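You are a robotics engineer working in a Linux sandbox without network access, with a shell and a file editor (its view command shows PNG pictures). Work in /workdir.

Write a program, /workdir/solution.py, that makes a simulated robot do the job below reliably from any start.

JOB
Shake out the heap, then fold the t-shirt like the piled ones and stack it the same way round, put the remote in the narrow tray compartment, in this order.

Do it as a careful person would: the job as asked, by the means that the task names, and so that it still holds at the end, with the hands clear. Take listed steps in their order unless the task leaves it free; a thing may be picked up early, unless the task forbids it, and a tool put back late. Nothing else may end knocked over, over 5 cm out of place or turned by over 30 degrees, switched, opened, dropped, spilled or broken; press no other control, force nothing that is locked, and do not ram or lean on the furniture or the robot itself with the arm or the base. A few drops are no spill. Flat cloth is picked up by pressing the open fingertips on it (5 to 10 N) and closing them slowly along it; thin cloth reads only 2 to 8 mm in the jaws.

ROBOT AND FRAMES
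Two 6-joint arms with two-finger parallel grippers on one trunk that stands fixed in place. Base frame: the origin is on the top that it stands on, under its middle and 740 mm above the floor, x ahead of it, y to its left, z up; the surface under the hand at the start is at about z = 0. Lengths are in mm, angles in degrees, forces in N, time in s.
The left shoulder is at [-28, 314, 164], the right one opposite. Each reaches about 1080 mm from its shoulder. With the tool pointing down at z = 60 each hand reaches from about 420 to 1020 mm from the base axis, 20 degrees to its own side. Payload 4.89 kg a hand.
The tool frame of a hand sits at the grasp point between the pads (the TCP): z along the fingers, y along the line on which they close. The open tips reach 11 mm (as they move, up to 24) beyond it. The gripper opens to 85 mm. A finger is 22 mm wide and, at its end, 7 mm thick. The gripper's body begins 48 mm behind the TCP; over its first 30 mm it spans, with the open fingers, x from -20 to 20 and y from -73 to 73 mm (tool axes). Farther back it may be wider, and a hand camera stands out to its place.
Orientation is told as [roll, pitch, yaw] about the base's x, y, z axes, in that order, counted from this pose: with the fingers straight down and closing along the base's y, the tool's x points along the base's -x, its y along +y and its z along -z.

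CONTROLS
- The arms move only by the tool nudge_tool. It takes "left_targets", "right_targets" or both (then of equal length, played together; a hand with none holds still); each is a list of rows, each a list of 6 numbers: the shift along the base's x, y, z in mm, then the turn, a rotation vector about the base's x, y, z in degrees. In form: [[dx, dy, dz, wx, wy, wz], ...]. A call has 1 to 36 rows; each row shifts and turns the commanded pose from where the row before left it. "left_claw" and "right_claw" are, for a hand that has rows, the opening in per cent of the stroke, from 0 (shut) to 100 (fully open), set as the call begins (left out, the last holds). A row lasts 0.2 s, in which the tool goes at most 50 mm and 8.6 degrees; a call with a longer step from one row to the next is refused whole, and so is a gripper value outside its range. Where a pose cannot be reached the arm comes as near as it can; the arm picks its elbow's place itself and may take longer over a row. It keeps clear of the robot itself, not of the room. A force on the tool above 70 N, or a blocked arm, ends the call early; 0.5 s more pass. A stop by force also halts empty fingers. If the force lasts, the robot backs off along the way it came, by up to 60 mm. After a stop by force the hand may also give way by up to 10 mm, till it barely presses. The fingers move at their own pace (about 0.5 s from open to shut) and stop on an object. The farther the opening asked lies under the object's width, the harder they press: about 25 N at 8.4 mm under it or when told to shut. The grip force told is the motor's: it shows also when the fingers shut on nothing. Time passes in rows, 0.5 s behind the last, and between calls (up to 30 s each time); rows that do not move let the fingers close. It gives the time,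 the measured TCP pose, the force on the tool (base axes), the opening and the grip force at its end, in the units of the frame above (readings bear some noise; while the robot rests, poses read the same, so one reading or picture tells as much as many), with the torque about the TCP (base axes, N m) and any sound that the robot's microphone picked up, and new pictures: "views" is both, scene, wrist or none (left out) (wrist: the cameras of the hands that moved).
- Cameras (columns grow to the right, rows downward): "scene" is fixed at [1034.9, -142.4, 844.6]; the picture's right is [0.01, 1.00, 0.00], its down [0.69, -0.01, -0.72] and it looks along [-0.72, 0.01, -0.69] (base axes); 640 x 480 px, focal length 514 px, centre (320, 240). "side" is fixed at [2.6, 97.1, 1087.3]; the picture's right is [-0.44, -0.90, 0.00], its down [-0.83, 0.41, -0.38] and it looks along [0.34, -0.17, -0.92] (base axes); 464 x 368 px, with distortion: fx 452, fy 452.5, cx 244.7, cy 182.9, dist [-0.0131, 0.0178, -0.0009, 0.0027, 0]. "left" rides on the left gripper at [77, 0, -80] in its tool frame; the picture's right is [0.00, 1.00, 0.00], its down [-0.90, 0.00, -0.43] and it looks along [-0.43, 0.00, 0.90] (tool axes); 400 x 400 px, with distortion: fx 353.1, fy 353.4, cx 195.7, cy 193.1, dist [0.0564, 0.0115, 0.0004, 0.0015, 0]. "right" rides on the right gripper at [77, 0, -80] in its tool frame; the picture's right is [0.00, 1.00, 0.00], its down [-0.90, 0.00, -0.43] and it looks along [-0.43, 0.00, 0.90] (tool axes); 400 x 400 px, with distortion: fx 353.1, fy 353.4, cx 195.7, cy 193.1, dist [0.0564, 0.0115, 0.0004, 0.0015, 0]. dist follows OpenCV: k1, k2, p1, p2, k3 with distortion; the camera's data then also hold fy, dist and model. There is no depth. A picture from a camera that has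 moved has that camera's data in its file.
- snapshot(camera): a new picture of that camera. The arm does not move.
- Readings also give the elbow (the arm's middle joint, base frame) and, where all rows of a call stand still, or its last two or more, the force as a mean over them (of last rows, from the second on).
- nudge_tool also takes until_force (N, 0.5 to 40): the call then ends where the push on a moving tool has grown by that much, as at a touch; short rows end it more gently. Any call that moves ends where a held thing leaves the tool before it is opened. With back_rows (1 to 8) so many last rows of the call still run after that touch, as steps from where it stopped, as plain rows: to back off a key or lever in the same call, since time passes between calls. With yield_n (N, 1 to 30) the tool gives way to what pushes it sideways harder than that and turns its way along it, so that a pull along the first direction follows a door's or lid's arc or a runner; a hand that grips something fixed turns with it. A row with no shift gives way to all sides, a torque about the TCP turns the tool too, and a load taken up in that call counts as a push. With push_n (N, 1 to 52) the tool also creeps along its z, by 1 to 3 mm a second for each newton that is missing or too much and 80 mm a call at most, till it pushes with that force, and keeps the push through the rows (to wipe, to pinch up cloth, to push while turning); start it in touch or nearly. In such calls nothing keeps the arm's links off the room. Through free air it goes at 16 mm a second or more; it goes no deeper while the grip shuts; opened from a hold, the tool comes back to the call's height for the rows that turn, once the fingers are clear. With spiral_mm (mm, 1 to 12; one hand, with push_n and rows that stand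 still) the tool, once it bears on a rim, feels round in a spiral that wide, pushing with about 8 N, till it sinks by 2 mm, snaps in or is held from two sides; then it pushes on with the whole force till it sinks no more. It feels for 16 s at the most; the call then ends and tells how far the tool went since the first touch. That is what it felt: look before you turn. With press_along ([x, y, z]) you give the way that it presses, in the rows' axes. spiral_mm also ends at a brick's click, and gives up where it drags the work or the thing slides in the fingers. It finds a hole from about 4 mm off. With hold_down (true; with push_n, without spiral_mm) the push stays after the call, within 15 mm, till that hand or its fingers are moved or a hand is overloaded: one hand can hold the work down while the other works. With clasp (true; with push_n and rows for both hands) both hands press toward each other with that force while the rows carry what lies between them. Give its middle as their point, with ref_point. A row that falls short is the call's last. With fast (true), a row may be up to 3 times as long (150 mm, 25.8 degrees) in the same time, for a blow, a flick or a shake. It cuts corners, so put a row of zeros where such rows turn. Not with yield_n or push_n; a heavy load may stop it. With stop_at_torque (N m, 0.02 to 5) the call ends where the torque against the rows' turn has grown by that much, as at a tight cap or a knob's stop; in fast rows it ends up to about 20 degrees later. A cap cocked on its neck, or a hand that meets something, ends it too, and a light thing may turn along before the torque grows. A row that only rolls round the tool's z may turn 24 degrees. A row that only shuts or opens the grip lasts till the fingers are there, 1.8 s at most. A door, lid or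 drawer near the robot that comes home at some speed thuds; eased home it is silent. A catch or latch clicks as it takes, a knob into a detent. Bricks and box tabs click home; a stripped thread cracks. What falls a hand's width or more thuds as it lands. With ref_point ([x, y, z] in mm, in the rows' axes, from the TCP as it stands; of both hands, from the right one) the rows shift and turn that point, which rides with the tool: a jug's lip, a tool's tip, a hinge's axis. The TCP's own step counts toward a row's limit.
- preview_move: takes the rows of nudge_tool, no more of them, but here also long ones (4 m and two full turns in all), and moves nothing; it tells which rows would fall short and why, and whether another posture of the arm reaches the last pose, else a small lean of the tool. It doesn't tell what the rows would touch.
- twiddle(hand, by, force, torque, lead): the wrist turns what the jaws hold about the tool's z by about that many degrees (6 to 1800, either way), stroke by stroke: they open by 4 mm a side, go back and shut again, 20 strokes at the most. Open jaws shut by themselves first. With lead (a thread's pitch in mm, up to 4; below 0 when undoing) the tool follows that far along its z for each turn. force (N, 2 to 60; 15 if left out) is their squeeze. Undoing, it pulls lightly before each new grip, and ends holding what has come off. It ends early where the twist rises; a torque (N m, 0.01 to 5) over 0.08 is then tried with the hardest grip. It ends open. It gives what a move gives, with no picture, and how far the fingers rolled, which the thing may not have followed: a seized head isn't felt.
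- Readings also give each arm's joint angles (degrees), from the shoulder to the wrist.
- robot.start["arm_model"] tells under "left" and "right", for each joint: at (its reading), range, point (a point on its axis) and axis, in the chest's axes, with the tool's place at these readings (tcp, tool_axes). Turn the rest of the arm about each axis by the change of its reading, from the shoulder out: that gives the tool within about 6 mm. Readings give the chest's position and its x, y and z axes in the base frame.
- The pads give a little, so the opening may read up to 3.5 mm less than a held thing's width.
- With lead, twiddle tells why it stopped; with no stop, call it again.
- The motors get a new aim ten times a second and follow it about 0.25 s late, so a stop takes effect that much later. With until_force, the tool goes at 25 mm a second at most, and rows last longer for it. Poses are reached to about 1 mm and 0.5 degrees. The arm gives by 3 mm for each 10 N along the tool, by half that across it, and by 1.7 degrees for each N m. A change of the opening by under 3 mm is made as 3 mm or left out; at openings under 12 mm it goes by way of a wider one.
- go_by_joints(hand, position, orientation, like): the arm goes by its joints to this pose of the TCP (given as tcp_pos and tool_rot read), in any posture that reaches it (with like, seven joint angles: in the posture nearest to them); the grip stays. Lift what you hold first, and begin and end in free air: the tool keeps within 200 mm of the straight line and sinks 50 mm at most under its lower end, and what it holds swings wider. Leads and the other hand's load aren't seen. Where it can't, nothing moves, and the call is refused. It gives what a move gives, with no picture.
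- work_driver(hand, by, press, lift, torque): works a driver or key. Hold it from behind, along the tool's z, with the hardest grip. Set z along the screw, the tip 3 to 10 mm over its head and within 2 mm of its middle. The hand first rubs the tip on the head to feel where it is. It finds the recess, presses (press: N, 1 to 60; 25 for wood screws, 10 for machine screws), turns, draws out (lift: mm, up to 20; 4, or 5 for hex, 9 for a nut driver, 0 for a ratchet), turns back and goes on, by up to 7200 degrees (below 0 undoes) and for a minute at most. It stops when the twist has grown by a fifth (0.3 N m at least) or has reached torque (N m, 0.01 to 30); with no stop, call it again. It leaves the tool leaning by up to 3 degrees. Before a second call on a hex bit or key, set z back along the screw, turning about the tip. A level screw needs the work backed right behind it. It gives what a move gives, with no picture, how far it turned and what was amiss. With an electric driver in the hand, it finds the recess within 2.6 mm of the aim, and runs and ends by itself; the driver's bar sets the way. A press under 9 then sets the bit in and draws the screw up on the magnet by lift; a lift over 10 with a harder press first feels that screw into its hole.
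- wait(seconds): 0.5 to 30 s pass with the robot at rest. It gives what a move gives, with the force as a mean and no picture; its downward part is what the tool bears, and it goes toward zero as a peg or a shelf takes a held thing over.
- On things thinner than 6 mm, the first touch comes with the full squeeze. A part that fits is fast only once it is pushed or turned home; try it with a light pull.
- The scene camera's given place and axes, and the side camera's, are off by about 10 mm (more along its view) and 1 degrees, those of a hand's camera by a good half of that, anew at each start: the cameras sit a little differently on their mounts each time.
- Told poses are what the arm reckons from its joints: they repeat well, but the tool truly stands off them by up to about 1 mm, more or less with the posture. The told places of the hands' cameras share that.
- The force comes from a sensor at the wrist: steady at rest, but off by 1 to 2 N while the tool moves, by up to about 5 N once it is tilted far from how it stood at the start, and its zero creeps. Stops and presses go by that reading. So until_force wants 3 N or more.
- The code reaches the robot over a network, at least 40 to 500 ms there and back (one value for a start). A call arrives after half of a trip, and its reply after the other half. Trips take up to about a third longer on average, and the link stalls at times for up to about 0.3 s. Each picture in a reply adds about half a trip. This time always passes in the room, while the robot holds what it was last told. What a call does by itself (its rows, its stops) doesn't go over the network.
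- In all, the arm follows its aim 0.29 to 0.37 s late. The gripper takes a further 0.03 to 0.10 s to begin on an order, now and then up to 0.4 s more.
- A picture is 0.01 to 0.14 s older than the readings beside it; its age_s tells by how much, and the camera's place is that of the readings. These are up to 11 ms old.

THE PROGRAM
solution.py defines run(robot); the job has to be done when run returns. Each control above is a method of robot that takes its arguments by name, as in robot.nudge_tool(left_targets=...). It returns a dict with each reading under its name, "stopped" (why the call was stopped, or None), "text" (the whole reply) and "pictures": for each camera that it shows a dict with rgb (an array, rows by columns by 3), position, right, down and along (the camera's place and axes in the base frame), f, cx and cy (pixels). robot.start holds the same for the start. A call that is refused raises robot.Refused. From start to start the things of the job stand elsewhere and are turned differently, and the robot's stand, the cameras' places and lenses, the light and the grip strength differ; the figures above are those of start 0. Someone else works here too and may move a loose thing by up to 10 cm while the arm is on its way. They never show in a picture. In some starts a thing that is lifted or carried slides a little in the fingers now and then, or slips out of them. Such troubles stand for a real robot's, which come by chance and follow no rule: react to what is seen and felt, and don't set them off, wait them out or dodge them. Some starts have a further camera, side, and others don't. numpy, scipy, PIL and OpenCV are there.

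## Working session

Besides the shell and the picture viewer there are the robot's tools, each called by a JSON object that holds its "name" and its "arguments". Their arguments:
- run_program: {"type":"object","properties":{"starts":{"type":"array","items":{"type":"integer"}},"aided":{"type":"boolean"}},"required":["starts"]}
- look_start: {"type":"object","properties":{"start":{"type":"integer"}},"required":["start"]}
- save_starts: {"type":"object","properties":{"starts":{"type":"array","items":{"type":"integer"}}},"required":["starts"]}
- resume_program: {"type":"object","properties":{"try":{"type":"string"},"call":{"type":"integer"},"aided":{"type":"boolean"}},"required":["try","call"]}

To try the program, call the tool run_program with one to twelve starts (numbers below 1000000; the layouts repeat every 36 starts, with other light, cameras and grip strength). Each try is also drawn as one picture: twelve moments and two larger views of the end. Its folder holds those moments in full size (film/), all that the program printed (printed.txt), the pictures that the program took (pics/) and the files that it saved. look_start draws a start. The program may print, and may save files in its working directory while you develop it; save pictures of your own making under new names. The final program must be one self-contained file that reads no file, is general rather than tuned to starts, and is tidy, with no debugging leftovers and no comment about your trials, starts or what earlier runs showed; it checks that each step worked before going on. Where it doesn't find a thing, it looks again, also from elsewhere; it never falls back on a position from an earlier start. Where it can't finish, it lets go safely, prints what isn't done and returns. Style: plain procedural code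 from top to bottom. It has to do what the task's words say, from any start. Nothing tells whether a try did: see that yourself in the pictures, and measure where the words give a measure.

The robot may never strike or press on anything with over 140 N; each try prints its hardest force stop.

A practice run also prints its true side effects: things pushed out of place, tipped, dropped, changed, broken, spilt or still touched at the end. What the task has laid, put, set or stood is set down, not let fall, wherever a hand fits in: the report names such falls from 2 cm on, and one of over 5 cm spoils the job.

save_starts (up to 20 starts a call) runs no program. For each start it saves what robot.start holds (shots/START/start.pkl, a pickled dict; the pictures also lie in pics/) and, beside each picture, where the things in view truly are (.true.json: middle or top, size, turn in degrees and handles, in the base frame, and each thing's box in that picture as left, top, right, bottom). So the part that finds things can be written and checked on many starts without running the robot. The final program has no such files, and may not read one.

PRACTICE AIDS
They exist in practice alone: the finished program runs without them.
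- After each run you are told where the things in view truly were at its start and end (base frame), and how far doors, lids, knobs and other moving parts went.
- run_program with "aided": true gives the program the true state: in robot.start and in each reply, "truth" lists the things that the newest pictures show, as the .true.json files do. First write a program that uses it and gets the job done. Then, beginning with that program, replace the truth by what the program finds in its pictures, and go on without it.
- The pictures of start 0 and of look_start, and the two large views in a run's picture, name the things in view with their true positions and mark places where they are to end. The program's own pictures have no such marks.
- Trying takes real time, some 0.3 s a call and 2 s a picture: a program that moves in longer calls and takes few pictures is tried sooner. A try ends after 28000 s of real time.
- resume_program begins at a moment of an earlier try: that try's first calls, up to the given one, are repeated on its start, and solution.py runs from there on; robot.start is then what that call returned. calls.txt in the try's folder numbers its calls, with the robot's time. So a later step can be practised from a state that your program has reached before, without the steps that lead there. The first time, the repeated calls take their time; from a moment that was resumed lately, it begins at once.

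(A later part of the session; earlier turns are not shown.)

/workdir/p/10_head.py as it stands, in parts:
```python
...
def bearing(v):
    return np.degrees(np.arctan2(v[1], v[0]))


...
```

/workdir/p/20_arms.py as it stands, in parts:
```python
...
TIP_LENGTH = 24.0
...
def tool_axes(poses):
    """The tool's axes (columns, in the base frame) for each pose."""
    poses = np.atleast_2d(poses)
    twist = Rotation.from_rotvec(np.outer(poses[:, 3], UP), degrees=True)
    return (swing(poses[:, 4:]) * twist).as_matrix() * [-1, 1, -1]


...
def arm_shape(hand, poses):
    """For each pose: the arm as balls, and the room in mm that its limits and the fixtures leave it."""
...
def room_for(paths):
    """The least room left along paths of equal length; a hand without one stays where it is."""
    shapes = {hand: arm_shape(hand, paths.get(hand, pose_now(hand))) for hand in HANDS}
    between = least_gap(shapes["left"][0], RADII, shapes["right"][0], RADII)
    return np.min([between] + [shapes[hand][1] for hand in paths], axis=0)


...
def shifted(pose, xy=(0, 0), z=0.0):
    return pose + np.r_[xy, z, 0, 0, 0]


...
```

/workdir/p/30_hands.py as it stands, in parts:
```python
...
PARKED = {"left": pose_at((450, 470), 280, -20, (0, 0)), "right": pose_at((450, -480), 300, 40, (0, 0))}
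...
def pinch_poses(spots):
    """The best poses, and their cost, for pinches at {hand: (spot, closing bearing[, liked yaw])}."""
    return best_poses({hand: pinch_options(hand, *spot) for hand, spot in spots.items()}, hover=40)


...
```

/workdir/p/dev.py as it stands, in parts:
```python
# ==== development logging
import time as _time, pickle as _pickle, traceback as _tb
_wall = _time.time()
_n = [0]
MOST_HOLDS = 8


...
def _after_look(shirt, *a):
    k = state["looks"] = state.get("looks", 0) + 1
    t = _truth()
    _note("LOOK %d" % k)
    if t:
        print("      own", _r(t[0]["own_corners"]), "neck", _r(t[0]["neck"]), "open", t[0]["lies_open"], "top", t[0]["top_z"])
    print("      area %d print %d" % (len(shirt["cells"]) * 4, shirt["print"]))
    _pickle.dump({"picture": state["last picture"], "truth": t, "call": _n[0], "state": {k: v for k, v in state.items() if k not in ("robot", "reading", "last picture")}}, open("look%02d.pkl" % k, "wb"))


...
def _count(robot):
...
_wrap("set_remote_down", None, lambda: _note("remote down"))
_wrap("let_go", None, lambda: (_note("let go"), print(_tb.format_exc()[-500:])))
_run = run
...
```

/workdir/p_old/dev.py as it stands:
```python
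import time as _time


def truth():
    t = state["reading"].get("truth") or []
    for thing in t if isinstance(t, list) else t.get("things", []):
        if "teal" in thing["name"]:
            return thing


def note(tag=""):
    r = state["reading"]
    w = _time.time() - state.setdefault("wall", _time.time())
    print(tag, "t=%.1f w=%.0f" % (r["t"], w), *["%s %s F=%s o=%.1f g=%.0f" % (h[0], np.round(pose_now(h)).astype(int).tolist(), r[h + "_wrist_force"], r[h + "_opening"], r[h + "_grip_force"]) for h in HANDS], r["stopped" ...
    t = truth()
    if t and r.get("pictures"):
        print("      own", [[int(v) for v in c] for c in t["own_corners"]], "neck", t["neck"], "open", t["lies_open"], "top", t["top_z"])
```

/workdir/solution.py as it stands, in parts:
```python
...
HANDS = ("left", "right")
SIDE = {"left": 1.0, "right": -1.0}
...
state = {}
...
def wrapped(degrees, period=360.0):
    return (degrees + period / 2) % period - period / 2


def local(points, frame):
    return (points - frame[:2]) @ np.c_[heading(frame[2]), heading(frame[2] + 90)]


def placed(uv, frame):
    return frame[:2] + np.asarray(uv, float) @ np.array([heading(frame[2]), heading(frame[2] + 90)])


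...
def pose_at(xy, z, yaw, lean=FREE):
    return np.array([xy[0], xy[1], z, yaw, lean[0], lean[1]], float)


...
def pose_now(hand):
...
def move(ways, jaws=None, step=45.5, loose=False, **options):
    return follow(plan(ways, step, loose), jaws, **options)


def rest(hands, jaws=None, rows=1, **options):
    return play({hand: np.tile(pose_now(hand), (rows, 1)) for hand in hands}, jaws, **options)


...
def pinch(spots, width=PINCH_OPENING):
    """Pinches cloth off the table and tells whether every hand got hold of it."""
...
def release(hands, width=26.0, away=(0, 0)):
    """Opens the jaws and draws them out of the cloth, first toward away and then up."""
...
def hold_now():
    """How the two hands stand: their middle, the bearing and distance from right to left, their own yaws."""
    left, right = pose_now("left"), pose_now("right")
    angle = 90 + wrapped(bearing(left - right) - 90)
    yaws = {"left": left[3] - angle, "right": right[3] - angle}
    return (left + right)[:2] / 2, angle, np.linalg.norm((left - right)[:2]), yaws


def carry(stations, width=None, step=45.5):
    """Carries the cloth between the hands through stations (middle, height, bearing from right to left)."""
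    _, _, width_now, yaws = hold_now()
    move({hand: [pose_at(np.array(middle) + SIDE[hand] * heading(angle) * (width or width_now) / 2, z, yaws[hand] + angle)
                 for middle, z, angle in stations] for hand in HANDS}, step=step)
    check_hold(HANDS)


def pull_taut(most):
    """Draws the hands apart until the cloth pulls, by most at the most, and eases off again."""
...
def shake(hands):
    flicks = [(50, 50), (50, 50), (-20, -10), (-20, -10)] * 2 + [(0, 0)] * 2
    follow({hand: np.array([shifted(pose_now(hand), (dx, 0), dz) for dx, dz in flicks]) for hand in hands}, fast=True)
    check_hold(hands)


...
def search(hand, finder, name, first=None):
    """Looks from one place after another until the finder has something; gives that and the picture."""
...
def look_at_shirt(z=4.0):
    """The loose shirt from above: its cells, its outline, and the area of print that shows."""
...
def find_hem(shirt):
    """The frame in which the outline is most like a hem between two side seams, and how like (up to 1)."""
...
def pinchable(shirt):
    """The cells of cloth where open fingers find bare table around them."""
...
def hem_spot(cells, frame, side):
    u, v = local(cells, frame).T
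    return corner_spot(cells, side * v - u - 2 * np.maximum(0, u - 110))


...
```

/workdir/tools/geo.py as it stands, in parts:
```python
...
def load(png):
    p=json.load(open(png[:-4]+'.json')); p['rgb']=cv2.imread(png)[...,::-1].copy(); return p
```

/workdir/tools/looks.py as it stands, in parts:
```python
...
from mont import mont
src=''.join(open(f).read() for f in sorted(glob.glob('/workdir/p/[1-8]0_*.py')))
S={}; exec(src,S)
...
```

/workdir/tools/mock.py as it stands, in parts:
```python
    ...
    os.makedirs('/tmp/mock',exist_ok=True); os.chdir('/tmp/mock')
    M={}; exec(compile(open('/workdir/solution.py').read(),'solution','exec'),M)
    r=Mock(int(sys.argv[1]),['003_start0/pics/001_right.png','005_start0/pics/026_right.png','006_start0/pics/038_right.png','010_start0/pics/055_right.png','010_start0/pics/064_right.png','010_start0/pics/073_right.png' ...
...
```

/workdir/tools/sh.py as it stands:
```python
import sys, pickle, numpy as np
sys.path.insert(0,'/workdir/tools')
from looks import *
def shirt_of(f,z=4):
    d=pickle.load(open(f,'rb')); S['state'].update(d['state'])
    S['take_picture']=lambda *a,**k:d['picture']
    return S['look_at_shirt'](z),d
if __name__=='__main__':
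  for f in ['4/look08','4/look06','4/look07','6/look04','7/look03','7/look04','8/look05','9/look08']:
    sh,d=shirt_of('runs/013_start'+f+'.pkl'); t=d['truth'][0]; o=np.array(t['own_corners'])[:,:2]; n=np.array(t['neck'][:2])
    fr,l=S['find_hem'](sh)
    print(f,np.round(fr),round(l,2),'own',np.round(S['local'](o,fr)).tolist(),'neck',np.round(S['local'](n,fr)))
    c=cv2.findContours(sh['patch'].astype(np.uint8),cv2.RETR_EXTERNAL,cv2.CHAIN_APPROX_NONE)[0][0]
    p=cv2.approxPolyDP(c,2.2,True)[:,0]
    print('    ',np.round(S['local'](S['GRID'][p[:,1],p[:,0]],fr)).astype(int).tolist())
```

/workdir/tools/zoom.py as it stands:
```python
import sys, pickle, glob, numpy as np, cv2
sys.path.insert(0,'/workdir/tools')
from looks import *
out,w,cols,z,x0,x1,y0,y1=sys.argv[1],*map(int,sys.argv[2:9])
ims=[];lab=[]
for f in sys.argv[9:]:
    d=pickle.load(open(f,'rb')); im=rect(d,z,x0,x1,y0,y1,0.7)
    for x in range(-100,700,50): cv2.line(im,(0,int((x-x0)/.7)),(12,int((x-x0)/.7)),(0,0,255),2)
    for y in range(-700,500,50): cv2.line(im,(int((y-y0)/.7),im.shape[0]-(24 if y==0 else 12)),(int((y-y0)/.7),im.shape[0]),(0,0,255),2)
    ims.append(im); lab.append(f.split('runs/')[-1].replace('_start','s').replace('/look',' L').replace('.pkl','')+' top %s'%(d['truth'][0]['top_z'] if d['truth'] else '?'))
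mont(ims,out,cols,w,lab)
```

View /workdir/viz/a.png

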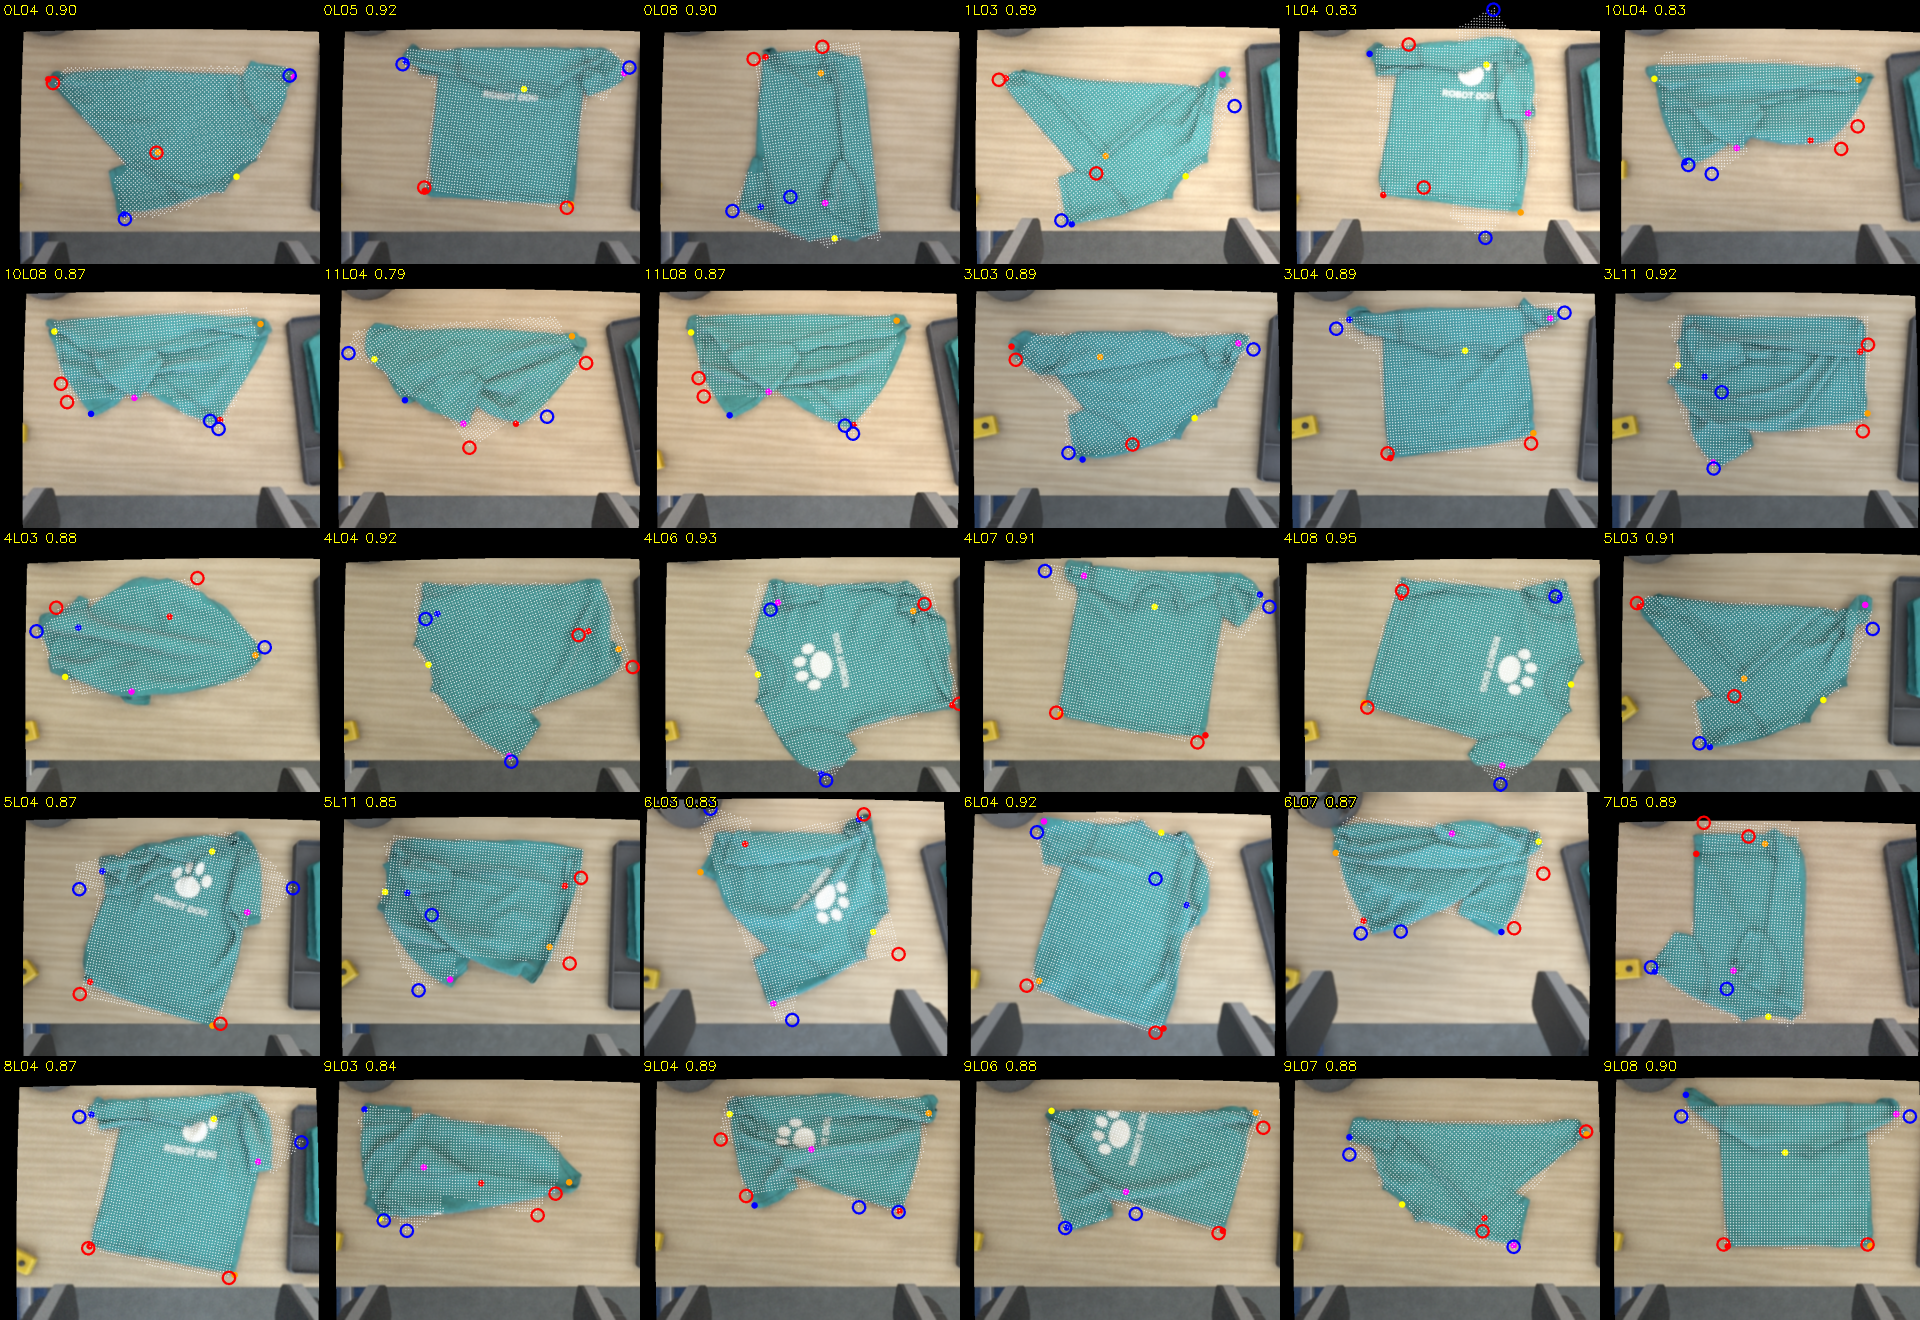

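```bash
cd /workdir && python3 - <<'E'
import re
s=open('p/dev.py').read()
s=s.replace('MOST_HOLDS = 8\n','''MOST_HOLDS = 10
_print = print
_log = open("log.txt", "w")


def print(*a, **k):
    _print(*a, file=_log, flush=True, **k)
    if str(a[0]).startswith(("Setback", "Done", "Not done", "Could", "The hands", "RESULT")):
        _print(*a, **k)
''')
s=s.replace('"call": _n[0], "state"','"call": _n[0], "t": state["reading"]["t"], "state"')
s=s.replace('print(_tb.format_exc()[-500:])','print("      " + " < ".join(f.name for f in _tb.extract_tb(_sys.exc_info()[2])[::-1] if f.name != "outer"))')
s=s.replace('import time as _time,','import sys as _sys, time as _time,')
open('p/dev.py','w').write(s)
E
cat > tools/exp.py <<'E'
# exp.py experiment.py pkl... : solution.py = parts + dev + saved states + experiment
import sys, pickle, glob, re, os, numpy as np
src=''.join(open(f).read() for f in sorted(glob.glob('/workdir/p/[1-8]0_*.py')))+open('/workdir/p/dev.py').read()
st={}
for f in sys.argv[2:]:
    d=pickle.load(open(f,'rb')); k=int(f[-6:-4])
    t=d.get('t') or float(re.search(r'LOOK %d +c=\d+ t=(\d+)'%k,open(os.path.dirname(f)+'/printed.txt').read()).group(1))
    s={k:v for k,v in d['state'].items() if k not in ('hem','looks','trays')}; s['name']=f.split('runs/')[-1]
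    st[t]=s; print(f,'call',d['call'],'t',t)
src+='\nfrom numpy import array\n_STATES = '+repr(st)+'''
def _restore(robot):
    t = min(_STATES, key=lambda t: abs(t - robot.start["t"]))
    state.update(_STATES[t], robot=_count(robot), reading=robot.start)
    print("RESULT resumed", state["name"], robot.start["t"], _time.strftime("%H:%M:%S"))
'''+open(sys.argv[1]).read()
open('/workdir/solution.py','w').write(src)
E
cat > p/e11.py <<'E'

def hem_variant(shirt, inset, side_inset, turn, away, twist=0.0):
    frame, _ = find_hem(shirt)
    cells = pinchable(shirt)
    u, v = local(cells, frame).T
    ends = [hem_spot(cells, frame, s) for s in (1, -1)]
    spots = {}
    for hand, e in zip(HANDS, sorted(ends, key=lambda p: -p[1])):
        eu, ev = local(e, frame)
        spot = placed((eu - 10.6 + inset, ev + np.sign(ev) * (10.6 - side_inset)), frame)
        angle = wrapped(frame[2] - 180) + 90 - SIDE[hand] * turn
        spots[hand] = (spot, angle, angle - 90)
    if not pinch(spots):
        return
    middle, angle, width, _ = hold_now()
    aloft = np.array([470, -172.])
    carry([(0.8 * middle + 0.2 * aloft, 180, angle + (90 - angle) * 0.1),
           (0.3 * middle + 0.7 * aloft, 430, angle + (90 - angle) * 0.55), (aloft, 450, 90)], width - 12)
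    if twist:
        move({h: [pose_at(pose_now(h), 450, pose_now(h)[3] + SIDE[h] * twist)] for h in HANDS})
    pull_taut(50)
    shake(HANDS)
    end_x = 185
    carry([((x, -172), z, 90) for x, z in ((600, 405), (560, 305), (end_x + 200, 146), (end_x + 55, 22), (end_x, 7))])
    rest(HANDS, views="scene")
    release(HANDS, 30.0, (-away, 0))


def run(robot):
    _restore(robot)
    shirt = look_at_shirt()
    V = {"013_start7": (3, 12, 0, 20), "013_start2": (8, 11, 90, 35)}[state["name"][:10]]
    hem_variant(shirt, *V)
    look_at_shirt()
    print("RESULT", V, _time.strftime("%H:%M:%S"))
E
python3 tools/exp.py p/e11.py runs/013_start7/look03.pkl runs/013_start2/look04.pkl; python3 -m py_compile solution.py
```

```text
runs/013_start7/look03.pkl call 59 t 137.0
runs/013_start2/look04.pkl call 75 t 195.0
```

{"name": "resume_program", "arguments": {"try": "013_start7", "call": 59, "aided": true}}

```text
start 7: the program ran to its end; ended at 174 s after 16 calls; force stops 0; side effects: none; picture: runs/014_start7/film.png
truly, at the start (base frame, mm): teal t-shirt middle [353.0, -186.0, 32.0], its own corners (two of the hem, then the upper outer ends) [[268.0, -201.0, 2.0], [345.0, -182.0, 1.0], [401.0, -284.0, 1.0], [296.0, -112.0, 1.0]], the middle of its top edge [443.0, -213.0, 2.0], 20% lying open; remote middle [439.0, -484.0, 13.0], turned 94.0 degrees; narrow tray compartment top [461.0, 243.0, 4.0], turned 99.0 degrees; show tray middle [328.0, 222.0, 12.0], turned 99.0 degrees; folded t-shirt middle [294.0, 220.0, 35.0], turned 99.0 degrees; folded t-shirt middle [284.0, 210.0, 14.0], turned 98.0 degrees
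truly, at the end (base frame, mm): teal t-shirt middle [354.0, -164.0, 4.0], its own corners (two of the hem, then the upper outer ends) [[180.0, -325.0, 8.0], [195.0, -26.0, 20.0], [444.0, 68.0, 11.0], [484.0, -310.0, 22.0]], the middle of its top edge [550.0, -164.0, 2.0], 86% lying open; remote middle [439.0, -484.0, 13.0], turned 94.0 degrees; narrow tray compartment top [461.0, 243.0, 4.0], turned 99.0 degrees; folded t-shirt middle [294.0, 220.0, 35.0], turned 99.0 degrees; show tray middle [328.0, 222.0, 12.0], turned 99.0 degrees; folded t-shirt middle [284.0, 210.0, 14.0], turned 98.0 degrees
RESULT resumed 013_start7/look03.pkl 137.0 12:04:43
RESULT (3, 12, 0, 20) 12:07:22
```

{"name": "resume_program", "arguments": {"try": "013_start2", "call": 75, "aided": true}}

```text
start 2: the program ran to its end; ended at 236 s after 16 calls; force stops 0; side effects: none; picture: runs/015_start2/film.png
truly, at the start (base frame, mm): teal t-shirt middle [353.0, -186.0, 32.0], its own corners (two of the hem, then the upper outer ends) [[268.0, -201.0, 2.0], [345.0, -182.0, 1.0], [401.0, -284.0, 1.0], [296.0, -112.0, 1.0]], the middle of its top edge [443.0, -213.0, 2.0], 20% lying open; remote middle [469.0, -542.0, 13.0], turned 83.0 degrees; narrow tray compartment top [451.0, 226.0, 4.0], turned 76.0 degrees
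truly, at the end (base frame, mm): teal t-shirt middle [386.0, -162.0, 4.0], its own corners (two of the hem, then the upper outer ends) [[174.0, -329.0, 15.0], [169.0, -16.0, 14.0], [499.0, 60.0, 7.0], [520.0, -328.0, 18.0]], the middle of its top edge [571.0, -149.0, -22.0], 92% lying open; remote middle [469.0, -542.0, 13.0], turned 83.0 degrees; narrow tray compartment top [451.0, 226.0, 4.0], turned 76.0 degrees; folded t-shirt middle [287.0, 269.0, 35.0], turned 77.0 degrees; show tray middle [320.0, 258.0, 12.0], turned 76.0 degrees; folded t-shirt middle [280.0, 273.0, 14.0], turned 75.0 degrees
RESULT resumed 013_start2/look04.pkl 194.9 12:20:31
RESULT (8, 11, 90, 35) 12:23:15
```

```bash
cd /workdir && ls runs/014_start7 runs/015_start2; python3 tools/zoom.py viz/a.png 640 2 8 100 620 -450 110 runs/014_start7/look0{1,2}.pkl runs/015_start2/look0{1,2}.pkl; cut -c1-180 runs/014_start7/log.txt runs/015_start2/log.txt
```

```text
runs/014_start7:
calls.txt
film
film.png
log.txt
look01.pkl
look02.pkl
pics
printed.txt
solution.py

runs/015_start2:
calls.txt
film
film.png
log.txt
look01.pkl
look02.pkl
pics
printed.txt
solution.py
RESULT resumed 013_start7/look03.pkl 137.0 12:04:43
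  LOOK 1         c=2 t=139 w=393 | l [450, 470, 281, -20, 0, 0] F=[0, 0, 0] o=29.5 g=0 | r [451, -165, 458, 0, 25, 0] F=[0, 0, 0] o=85.3 g=0 | 
      own [[534, -328, 6], [512, -10, 7], [231, 32, 7], [223, -429, 21]] neck [273, -191, 2] open 0.76 top 37.0
      area 112856 print 4488
  pinch True     c=6 t=148 w=424 | l [509, -25, 2, 0, 0, 0] F=[0, -1, 3] o=2.5 g=41 | r [527, -317, 3, 0, -1, 0] F=[-1, 2, 6] o=2.5 g=41 | 
  slack 282      c=7 t=152 w=440 | l [469, -31, 449, -3, 0, 0] F=[0, 0, -1] o=2.5 g=41 | r [469, -313, 448, -4, 0, 0] F=[0, 0, 0] o=2.5 g=41 | 
  taut 297       c=9 t=154 w=454 | l [470, -23, 449, -3, 0, 0] F=[0, 0, 0] o=2.5 g=41 | r [469, -321, 449, -4, 1, 0] F=[-1, 1, 1] o=2.5 g=41 | 
  release        c=12 t=164 w=513 | l [185, -23, 8, -3, 13, 0] F=[1, -1, 2] o=2.5 g=41 | r [186, -321, 10, -4, 19, 34] F=[4, 2, 8] o=2.5 g=41 | 
  LOOK 2         c=16 t=173 w=548 | l [450, 471, 280, -20, 0, 0] F=[-1, 0, 0] o=30.2 g=0 | r [452, -165, 458, 0, 25, 0] F=[0, 0, 0] o=85.3 g=0 | 
      own [[180, -325, 8], [195, -26, 20], [444, 68, 11], [484, -310, 22]] neck [550, -164, 2] open 0.86 top 31.0
      area 129496 print 0
RESULT (3, 12, 0, 20) 12:07:22
RESULT resumed 013_start2/look04.pkl 194.9 12:20:31
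  LOOK 1         c=2 t=198 w=699 | l [450, 470, 280, -20, 0, 0] F=[0, -1, 0] o=30.4 g=0 | r [451, -166, 458, 0, 25, 0] F=[0, 0, -1] o=85.0 g=0 | 
      own [[466, -324, 2], [458, -8, 6], [170, 72, 6], [186, -384, 11]] neck [227, -137, 6] open 0.73 top 30.0
      area 109036 print 616
  pinch True     c=6 t=208 w=733 | l [450, -21, 3, -90, 0, 0] F=[0, -2, 3] o=2.3 g=37 | r [456, -314, 2, 90, 0, 0] F=[-2, 0, 6] o=2.3 g=38 | 
  slack 281      c=7 t=211 w=753 | l [469, -31, 449, -91, 0, 0] F=[0, 0, 0] o=2.3 g=37 | r [470, -312, 448, 89, 0, 0] F=[0, 0, -1] o=2.3 g=38 | 
  taut 313       c=9 t=215 w=769 | l [470, -16, 448, -91, 0, 0] F=[0, -1, 0] o=2.3 g=38 | r [470, -329, 448, 89, 0, 0] F=[0, 1, 0] o=2.3 g=38 | 
  release        c=12 t=225 w=824 | l [185, -16, 7, -91, 0, 0] F=[1, -1, 1] o=2.3 g=38 | r [185, -329, 9, 89, 33, 11] F=[1, 1, 3] o=2.0 g=38 | 
  LOOK 2         c=16 t=235 w=858 | l [450, 470, 280, -20, 0, 0] F=[1, -1, 0] o=30.4 g=0 | r [451, -165, 458, 0, 25, 0] F=[0, 0, 0] o=85.0 g=0 | 
      own [[174, -329, 15], [169, -16, 14], [499, 60, 7], [520, -328, 18]] neck [571, -149, -22] open 0.92 top 32.0
      area 138044 print 0
RESULT (8, 11, 90, 35) 12:23:15
```

View /workdir/viz/a.png

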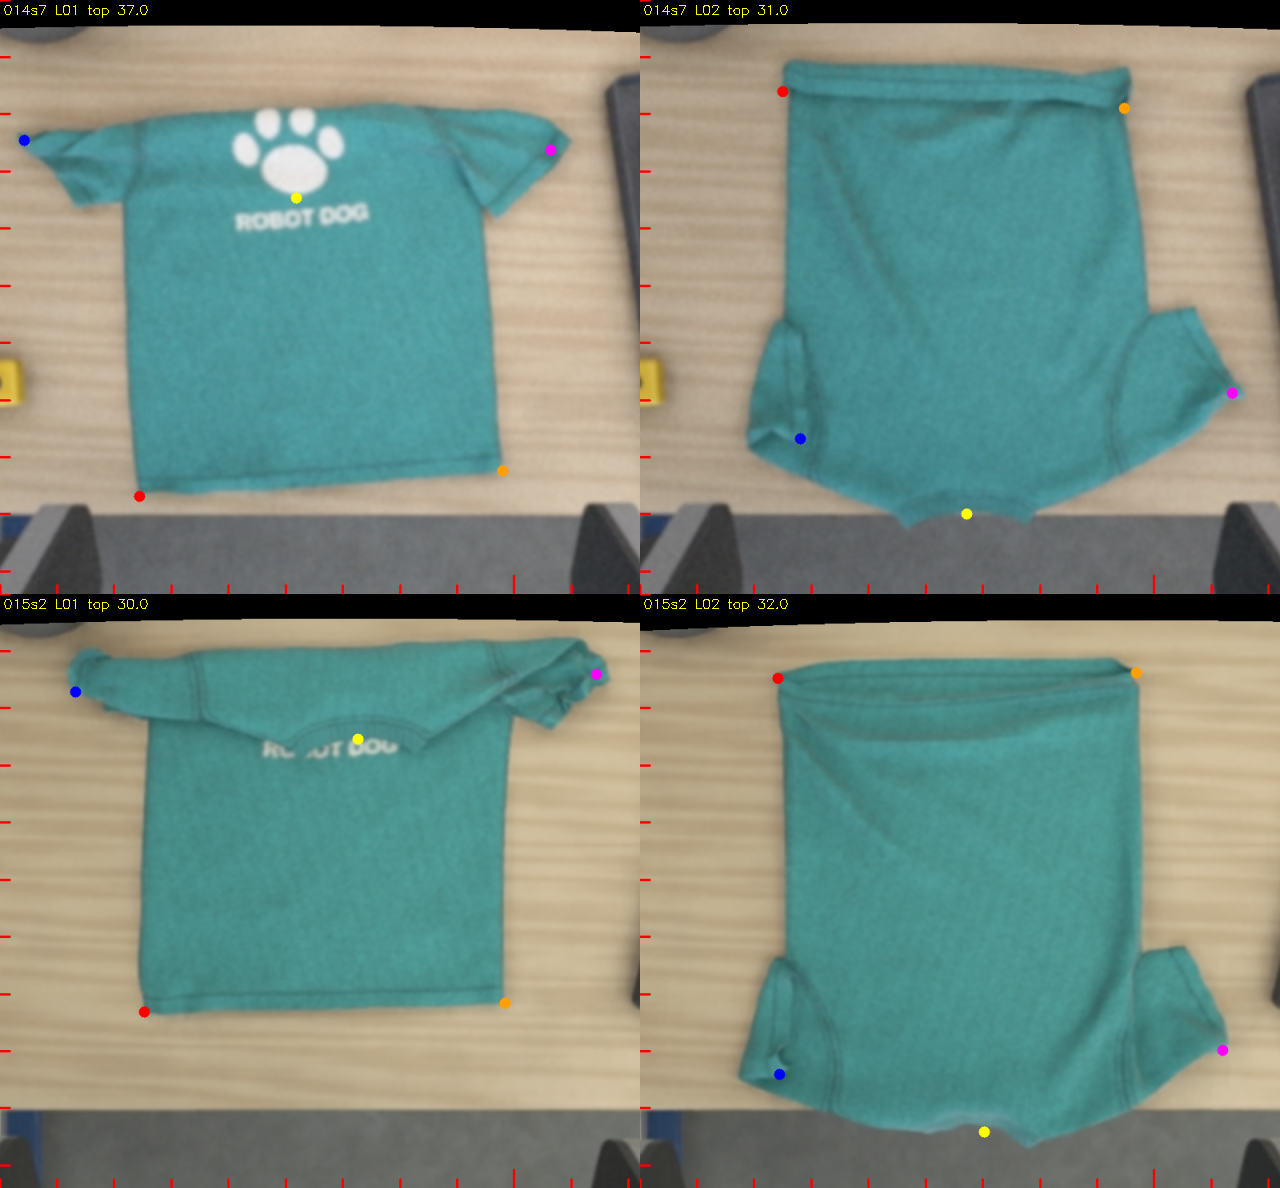

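```bash
cd /workdir && sed -n 1,200p tools/mock.py | cut -c1-220
```

```text
"""Mock run: kinematic robot + pictures composed from saved views."""
import sys,os,time; sys.path.insert(0,'/workdir/tools')
import dry, geo, numpy as np, cv2
from scipy.spatial.transform import Rotation
G=dry.G
def sample(p,P):
    uv=np.nan_to_num(geo.project(p,P),nan=-9).astype(np.float32)
    return cv2.remap(p['rgb'],uv[...,0],uv[...,1],cv2.INTER_LINEAR)
R='/workdir/runs/'
TR=geo.load(R+'003_start0/pics/001_left.png'); RE=geo.load(R+'012_start0/pics/103_right.png')
class Mock(dry.Robot):
    def __init__(s,start,states):
        s.states=[geo.load(R+f) for f in states]; s.k=0; s.rem=np.array([0.,0,0]); s.mount={'left':np.array([3,-4,2,.4,-.3,.5]),'right':np.array([-4,3,-3,-.5,.4,.3])}; s.grip=None
        super().__init__(start,lim=20)
    def render(s,h):
        _,_,p,Rt=G['arm_chain'](h,s.q[h])
        ax=Rt@np.array([[0,1,0],[-0.9026,0,-0.4305],[-0.4305,0,0.9026]]).T; pos=p+Rt@[77,0,-80]
        pic=dict(position=pos,right=ax[:,0],down=ax[:,1],along=ax[:,2],f=353.,fy=353.,cx=200.,cy=200.,dist=np.zeros(5))
        m=s.mount[h]; pos=pos+ax@m[:3]; ax=ax@Rotation.from_rotvec(m[3:],degrees=True).as_matrix()
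        c,r=np.meshgrid(np.arange(400),np.arange(400)); d=np.dstack([(c-200)/353,(r-200)/353,np.ones((400,400))])@ax.T
        at=lambda z: pos+d*((z-pos[2])/d[...,2:])
        im=np.zeros((400,400,3),np.uint8)+np.uint8([175,148,118]); im[at(0)[...,0]>550]=60
        P=at(24); t=sample(TR,P); k=(abs(P[...,0]-339)<190)&(abs(P[...,1]-265)<135); im[k]=t[k]
        teal=lambda t:(t[...,1].astype(float)-t[...,0])/(t[...,1].astype(float)+t[...,0]+20)>.1
        def fill(k):
            cs=cv2.findContours(k.astype(np.uint8),0,1)[0]
            return cv2.drawContours(np.zeros((400,400),np.uint8),[max(cs,key=cv2.contourArea)],-1,1,-1)>0 if cs else k
        t=sample(TR,at(46)); k=fill(teal(t)); im[k]=t[k]
        P=at(12.5); P0=P.copy(); a=np.radians(-s.rem[2]); c0=np.array([447,-530.])
        P0[...,:2]=(P[...,:2]-c0-s.rem[:2])@np.array([[np.cos(a),np.sin(a)],[-np.sin(a),np.cos(a)]])+c0
        t=sample(RE,P0); k=fill(t[...,2]<.45*t[...,0]); im[k]=t[k]
        if s.k<len(s.states):
            P=at(4); t=sample(s.states[s.k],P); k=fill(teal(t)&(P[...,1]<120)&(t[...,2]<1.3*t[...,1])); im[k]=t[k]
        pic['rgb']=im; return pic
    def nudge_tool(s,**a):
        r=super().nudge_tool(**a); p=np.array(r['right_tcp_pos'])
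        if a.get('right_claw')==0 and np.linalg.norm(p[:2]-[447,-530]-s.rem[:2])<15 and p[2]<45: s.grip=(p,r['right_tool_rot'][2],s.rem.copy())
        elif a.get('right_claw'): s.grip=None
        if s.grip: r['right_opening']=39.; s.rem=s.grip[2]+np.r_[(p-s.grip[0])[:2],r['right_tool_rot'][2]-s.grip[1]]
        r['pictures']={h:s.render(h) for h in('left','right') if a.get('views') and a.get(h+'_targets')}
        return r
if __name__=='__main__':
    os.makedirs('/tmp/mock',exist_ok=True); os.chdir('/tmp/mock')
    M={}; exec(compile(open('/workdir/solution.py').read(),'solution','exec'),M)
    r=Mock(int(sys.argv[1]),['003_start0/pics/001_right.png','005_start0/pics/026_right.png','006_start0/pics/038_right.png','010_start0/pics/055_right.png','010_start0/pics/064_right.png','010_start0/pics/073_right.png'
    inner=M['release']
    def rel(*a,**k): inner(*a,**k); r.k+=1
    M['release']=rel
    M['run'](r)
```

```bash
cd /workdir && cat > /tmp/r.py <<'E'
import sys, pickle, glob, numpy as np
src=''.join(open(f).read() for f in sorted(glob.glob('/workdir/p/[1-8]0_*.py')))
exec(src)
def set_poses(P):
    rd={}
    for h,p in P.items():
        ax=tool_axes(p)[0]; turn=Rotation.from_matrix(ax*[-1,1,-1])
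        rd[h+'_tool_rot']=turn.as_euler('xyz',degrees=True); rd[h+'_tcp_pos']=p[:3]-TIP_LENGTH*ax[:,2]; rd[h+'_joint angles']=[0]*6+[SIDE[h]*p[3]]; rd[h+'_opening']=3.
    state['reading']=rd
set_poses({'left':PARKED['left'],'right':np.array([451,-165,458,0,25,0.])})
if __name__=='__main__':
  A=lambda *a:np.array(a,float)
  def c(l,r):
    ang=90+wrapped(bearing(l-r)-90)
    P,cost=pinch_poses({'left':(l,ang,ang-90),'right':(r,ang,ang-90)})
    return '%5.1f'%cost
  print('hem at -y: left near, right far; rows near x, cols y')
  for x in (175,200,230): print(x,[c(A(x,y),A(x+285,y-40)) for y in (-380,-340,-300,-260)])
  print('hem at +y: left far, right near')
  for x in (175,200,230): print(x,[c(A(x+285,y+40),A(x,y)) for y in (-80,-40,0,40)])
  print('strip end: rows x, cols yc')
  for x in (150,165,180,195):
    print(x,['%5.1f'%pinch_poses({h:(A(x,y+SIDE[h]*62),0,-SIDE[h]*90) for h in HANDS})[1] for y in (-120,-150,-180,-210,-240)],['%5.1f'%pinch_poses({h:(A(x,y+SIDE[h]*62),90,0) for h in HANDS})[1] for y in (-120,-150,-180,-210,-240)])
  print('side folds')
  for x in (150,165,180):
    for side in (1,-1):
      print(x,side,[min(float('%5.1f'%pinch_poses({'left':(sp[k],90),'right':(sp[1-k],90)})[1]) for k in (0,1)) for y in (-150,-170,-190,-210) for sp in [(A(x,y+side*143),A(x+300,y+side*228))]])
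  P={'left':A(469,-87,448,2,0,0),'right':A(470,-350,448,1,0,0)}; set_poses(P)
  for d in ((0,0),(50,50),(-20,-10)): print(d,[arm_shape(h,shifted(P[h],(d[0],0),d[1]))[1] for h in HANDS],room_for({h:shifted(P[h],(d[0],0),d[1])[None] for h in HANDS}))
  for yaw in (67,-113): print(yaw,[np.round(arm_shape('right',pose_at((473,-537),z,yaw,(0,0)))[1]) for z in (10,50,125,200,263)])
E
cp /tmp/r.py tools/reach.py; python3 /tmp/r.py; grep -B3 -A3 -i "stop" runs/013_start8/calls.txt | cut -c1-200 | head -30; grep -A12 "FOLD SIDE 1" runs/013_start8/printed.txt | cut -c1-220
```

```text
hem at -y: left near, right far; rows near x, cols y
175 [' 15.1', ' 11.8', '  8.2', '  4.5']
200 ['  8.7', '  5.2', '  3.7', '  1.1']
230 ['  4.6', '  2.4', '  1.2', '  0.5']
hem at +y: left far, right near
175 ['  0.0', '  0.0', '  0.0', '  0.0']
200 ['  0.0', '  0.0', '  0.0', '  0.0']
230 ['  0.0', '  0.0', '  0.0', '  0.0']
strip end: rows x, cols yc
150 [' 10.9', ' 10.2', ' 15.2', ' 80.4', '114.8'] [' 12.2', ' 11.5', ' 12.4', ' 19.3', ' 82.2']
165 ['  9.5', ' 10.1', ' 13.0', '112.4', '112.7'] [' 11.2', '  9.8', ' 10.9', ' 11.7', ' 36.3']
180 ['  8.0', ' 10.1', ' 11.4', ' 44.3', '112.4'] [' 10.0', '  8.3', '  9.6', '  9.6', ' 13.9']
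195 ['  7.1', ' 10.1', ' 10.2', ' 13.8', ' 83.0'] ['  9.1', '  8.1', '  9.3', '  9.6', ' 11.6']
side folds
150 1 [1.4, 1.4, 1.4, 0.9]
150 -1 [19.7, 15.0, 14.1, 14.2]
165 1 [1.3, 1.0, 0.9, 0.6]
165 -1 [15.3, 11.0, 10.6, 10.3]
180 1 [0.9, 0.7, 0.6, 0.4]
180 -1 [9.5, 9.6, 9.3, 9.3]
(0, 0) [array([83.9823874]), array([79.07013435])] [79.07013435]
(50, 50) [array([-4.55399853]), array([78.95354478])] [-4.55399853]
(-20, -10) [array([88.41810144]), array([79.12989769])] [79.12989769]
67 [array([9.]), array([9.]), array([9.]), array([32.]), array([60.])]
-113 [array([9.]), array([9.]), array([9.]), array([32.]), array([60.])]
   FOLD SIDE 1
  release        c=105 t=258 w=1502 | l [445, 61, 17, 2, 1, 0] F=[0, 0, 0] o=0.0 g=18 | r [182, -39, 6, 1, 12, 0] F=[0, -1, 1] o=3.5 g=22 | 
  pinch False    c=107 t=260 w=1525 | l [445, 61, 77, 2, 0, 0] F=[0, 0, 0] o=25.9 g=0 | r [181, -39, 66, 1, 13, 0] F=[-1, 0, -1] o=25.5 g=0 | 
  LOOK 7         c=109 t=265 w=1536 | l [450, 470, 280, -20, 0, 0] F=[0, 0, 0] o=25.9 g=0 | r [451, -166, 458, 0, 25, 0] F=[-1, 0, 0] o=85.0 g=0 | 
      own [[195, -316, 30], [215, -28, 32], [459, 76, 8], [458, -391, 13]] neck [556, -158, 2] open 0.89 top 36.0
      area 133076 print 0
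      body [ 149.3 -170.3    2.6] misfit 5.4
  release        c=116 t=278 w=1610 | l [444, 60, 17, 2, 1, -1] F=[1, 1, 0] o=0.0 g=18 | r [181, -30, 6, 3, 12, 0] F=[0, 0, 2] o=3.5 g=22 | 
  pinch False    c=118 t=280 w=1632 | l [444, 60, 76, 2, 0, 0] F=[1, 0, 0] o=25.9 g=0 | r [181, -30, 65, 3, 13, 0] F=[0, 0, -1] o=25.5 g=0 | 
  LOOK 8         c=120 t=285 w=1643 | l [450, 470, 280, -20, 0, 0] F=[0, 0, 0] o=25.9 g=0 | r [451, -165, 457, 0, 25, 0] F=[-1, 0, 0] o=85.0 g=0 | 
      own [[188, -305, 29], [218, -8, 20], [459, 76, 8], [449, -387, 14]] neck [554, -158, 2] open 0.89 top 29.0
      area 133016 print 0
      body [ 145.7 -159.7    1.2] misfit 6.3
```

```bash
cd /workdir && cat > /tmp/c.py <<'E'
import sys,re; sys.path.insert(0,'/workdir/tools')
from sh import *
L=S['local']
for s,k in ((0,7),(1,6),(2,6),(3,7),(5,7),(7,4),(8,8)):
    P=[shirt_of('runs/013_start%d/look%02d.pkl'%(s,k+i)) for i in range(3)]
    fr0,_=S['fit_body'](P[0][0],S['find_hem'](P[0][0])[0]); fr1,_=S['fit_body'](P[1][0],fr0,(-1,))
    print(s,'frames',np.round(fr0),np.round(fr1))
    for i,fr in ((0,fr0),(1,fr0),(1,fr1),(2,fr1)):
        u,v=L(P[i][0]['cells'],fr).T; n=L(np.array(P[i][1]['truth'][0]['neck'][:2]),fr)
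        print('    look',i,'neck',np.round(n),'+',[int(v[abs(u-m)<6].max()) for m in (60,140,220,300,370)],'-',[int(v[abs(u-m)<6].min()) for m in (60,140,220,300,370)])
E
python3 /tmp/c.py
```

```text
0 frames [ 163. -133.    3.] [ 159. -105.   -2.]
    look 0 neck [406.  -2.] + [153, 155, 153, 197, 165] - [-138, -151, -161, -191, -138]
    look 1 neck [404.   5.] + [83, 89, 93, 95, 97] - [-132, -145, -159, -187, -124]
    look 1 neck [407.  14.] + [61, 74, 85, 96, 103] - [-152, -157, -158, -181, -161]
    look 2 neck [405.   2.] + [61, 70, 79, 86, 93] - [-76, -85, -88, -91, -93]
1 frames [ 147. -181.    3.] [ 138. -171.    1.]
    look 0 neck [405.  -5.] + [141, 154, 155, 193, 152] - [-146, -154, -175, -219, -130]
    look 1 neck [404.  -3.] + [73, 81, 81, 81, 81] - [-146, -152, -175, -219, -124]
    look 1 neck [413.   0.] + [63, 74, 78, 81, 84] - [-154, -157, -159, -218, -163]
    look 2 neck [412. -13.] + [59, 68, 70, 71, 72] - [-80, -85, -87, -88, -92]
2 frames [ 166. -164.    3.] [ 161. -159.    3.]
    look 0 neck [400.  -2.] + [149, 156, 159, 237, 172] - [-153, -157, -203, -246, -144]
    look 1 neck [399.   6.] + [82, 87, 87, 85, 84] - [-149, -153, -201, -242, -131]
    look 1 neck [404.   2.] + [76, 82, 82, 81, 80] - [-154, -157, -161, -247, -153]
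    look 2 neck [401. -10.] + [64, 70, 73, 73, 70] - [-88, -89, -89, -89, -91]
3 frames [ 171. -145.    2.] [ 169. -139.    3.]
    look 0 neck [399.   1.] + [137, 144, 154, 193, 153] - [-155, -156, -159, -204, -148]
    look 1 neck [398.  16.] + [75, 74, 90, 93, 93] - [-149, -148, -149, -198, -144]
    look 1 neck [400.   4.] + [67, 65, 81, 83, 82] - [-156, -156, -158, -208, -156]
    look 2 neck [397.  -5.] + [59, 61, 75, 77, 76] - [-80, -86, -88, -88, -88]
5 frames [ 159. -184.    9.] [ 151. -159.    2.]
    look 0 neck [403.  -8.] + [153, 155, 156, 205, 163] - [-144, -154, -206, -244, -134]
    look 1 neck [403.  -7.] + [76, 86, 90, 88, 88] - [-140, -151, -206, -244, -130]
    look 1 neck [408.  17.] + [58, 77, 92, 99, 106] - [-153, -158, -157, -221, -171]
    look 2 neck [407.  21.] + [52, 73, 90, 101, 112] - [-81, -90, -89, -86, -87]
7 frames [ 134. -168.   -2.] [ 130. -158.   -2.]
    look 0 neck [406.   4.] + [142, 155, 202, 248, 148] - [-155, -157, -156, -243, -159]
    look 1 neck [403.  19.] + [82, 89, 87, 88, 89] - [-148, -147, -144, -231, -141]
    look 1 neck [407.  10.] + [72, 79, 78, 78, 79] - [-157, -157, -154, -239, -159]
    look 2 neck [407.  -2.] + [70, 71, 74, 72, 71] - [-77, -83, -80, -81, -83]
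8 frames [ 141. -153.   -1.] [ 134. -145.   -1.]
    look 0 neck [413.   3.] + [150, 153, 157, 248, 175] - [-155, -156, -158, -237, -156]
    look 1 neck [406.  10.] + [84, 87, 89, 92, 93] - [-147, -150, -152, -233, -136]
    look 1 neck [413.   1.] + [73, 78, 80, 83, 84] - [-154, -157, -159, -238, -165]
    look 2 neck [411.   6.] + [63, 70, 76, 81, 84] - [-80, -75, -69, -62, -55]
```

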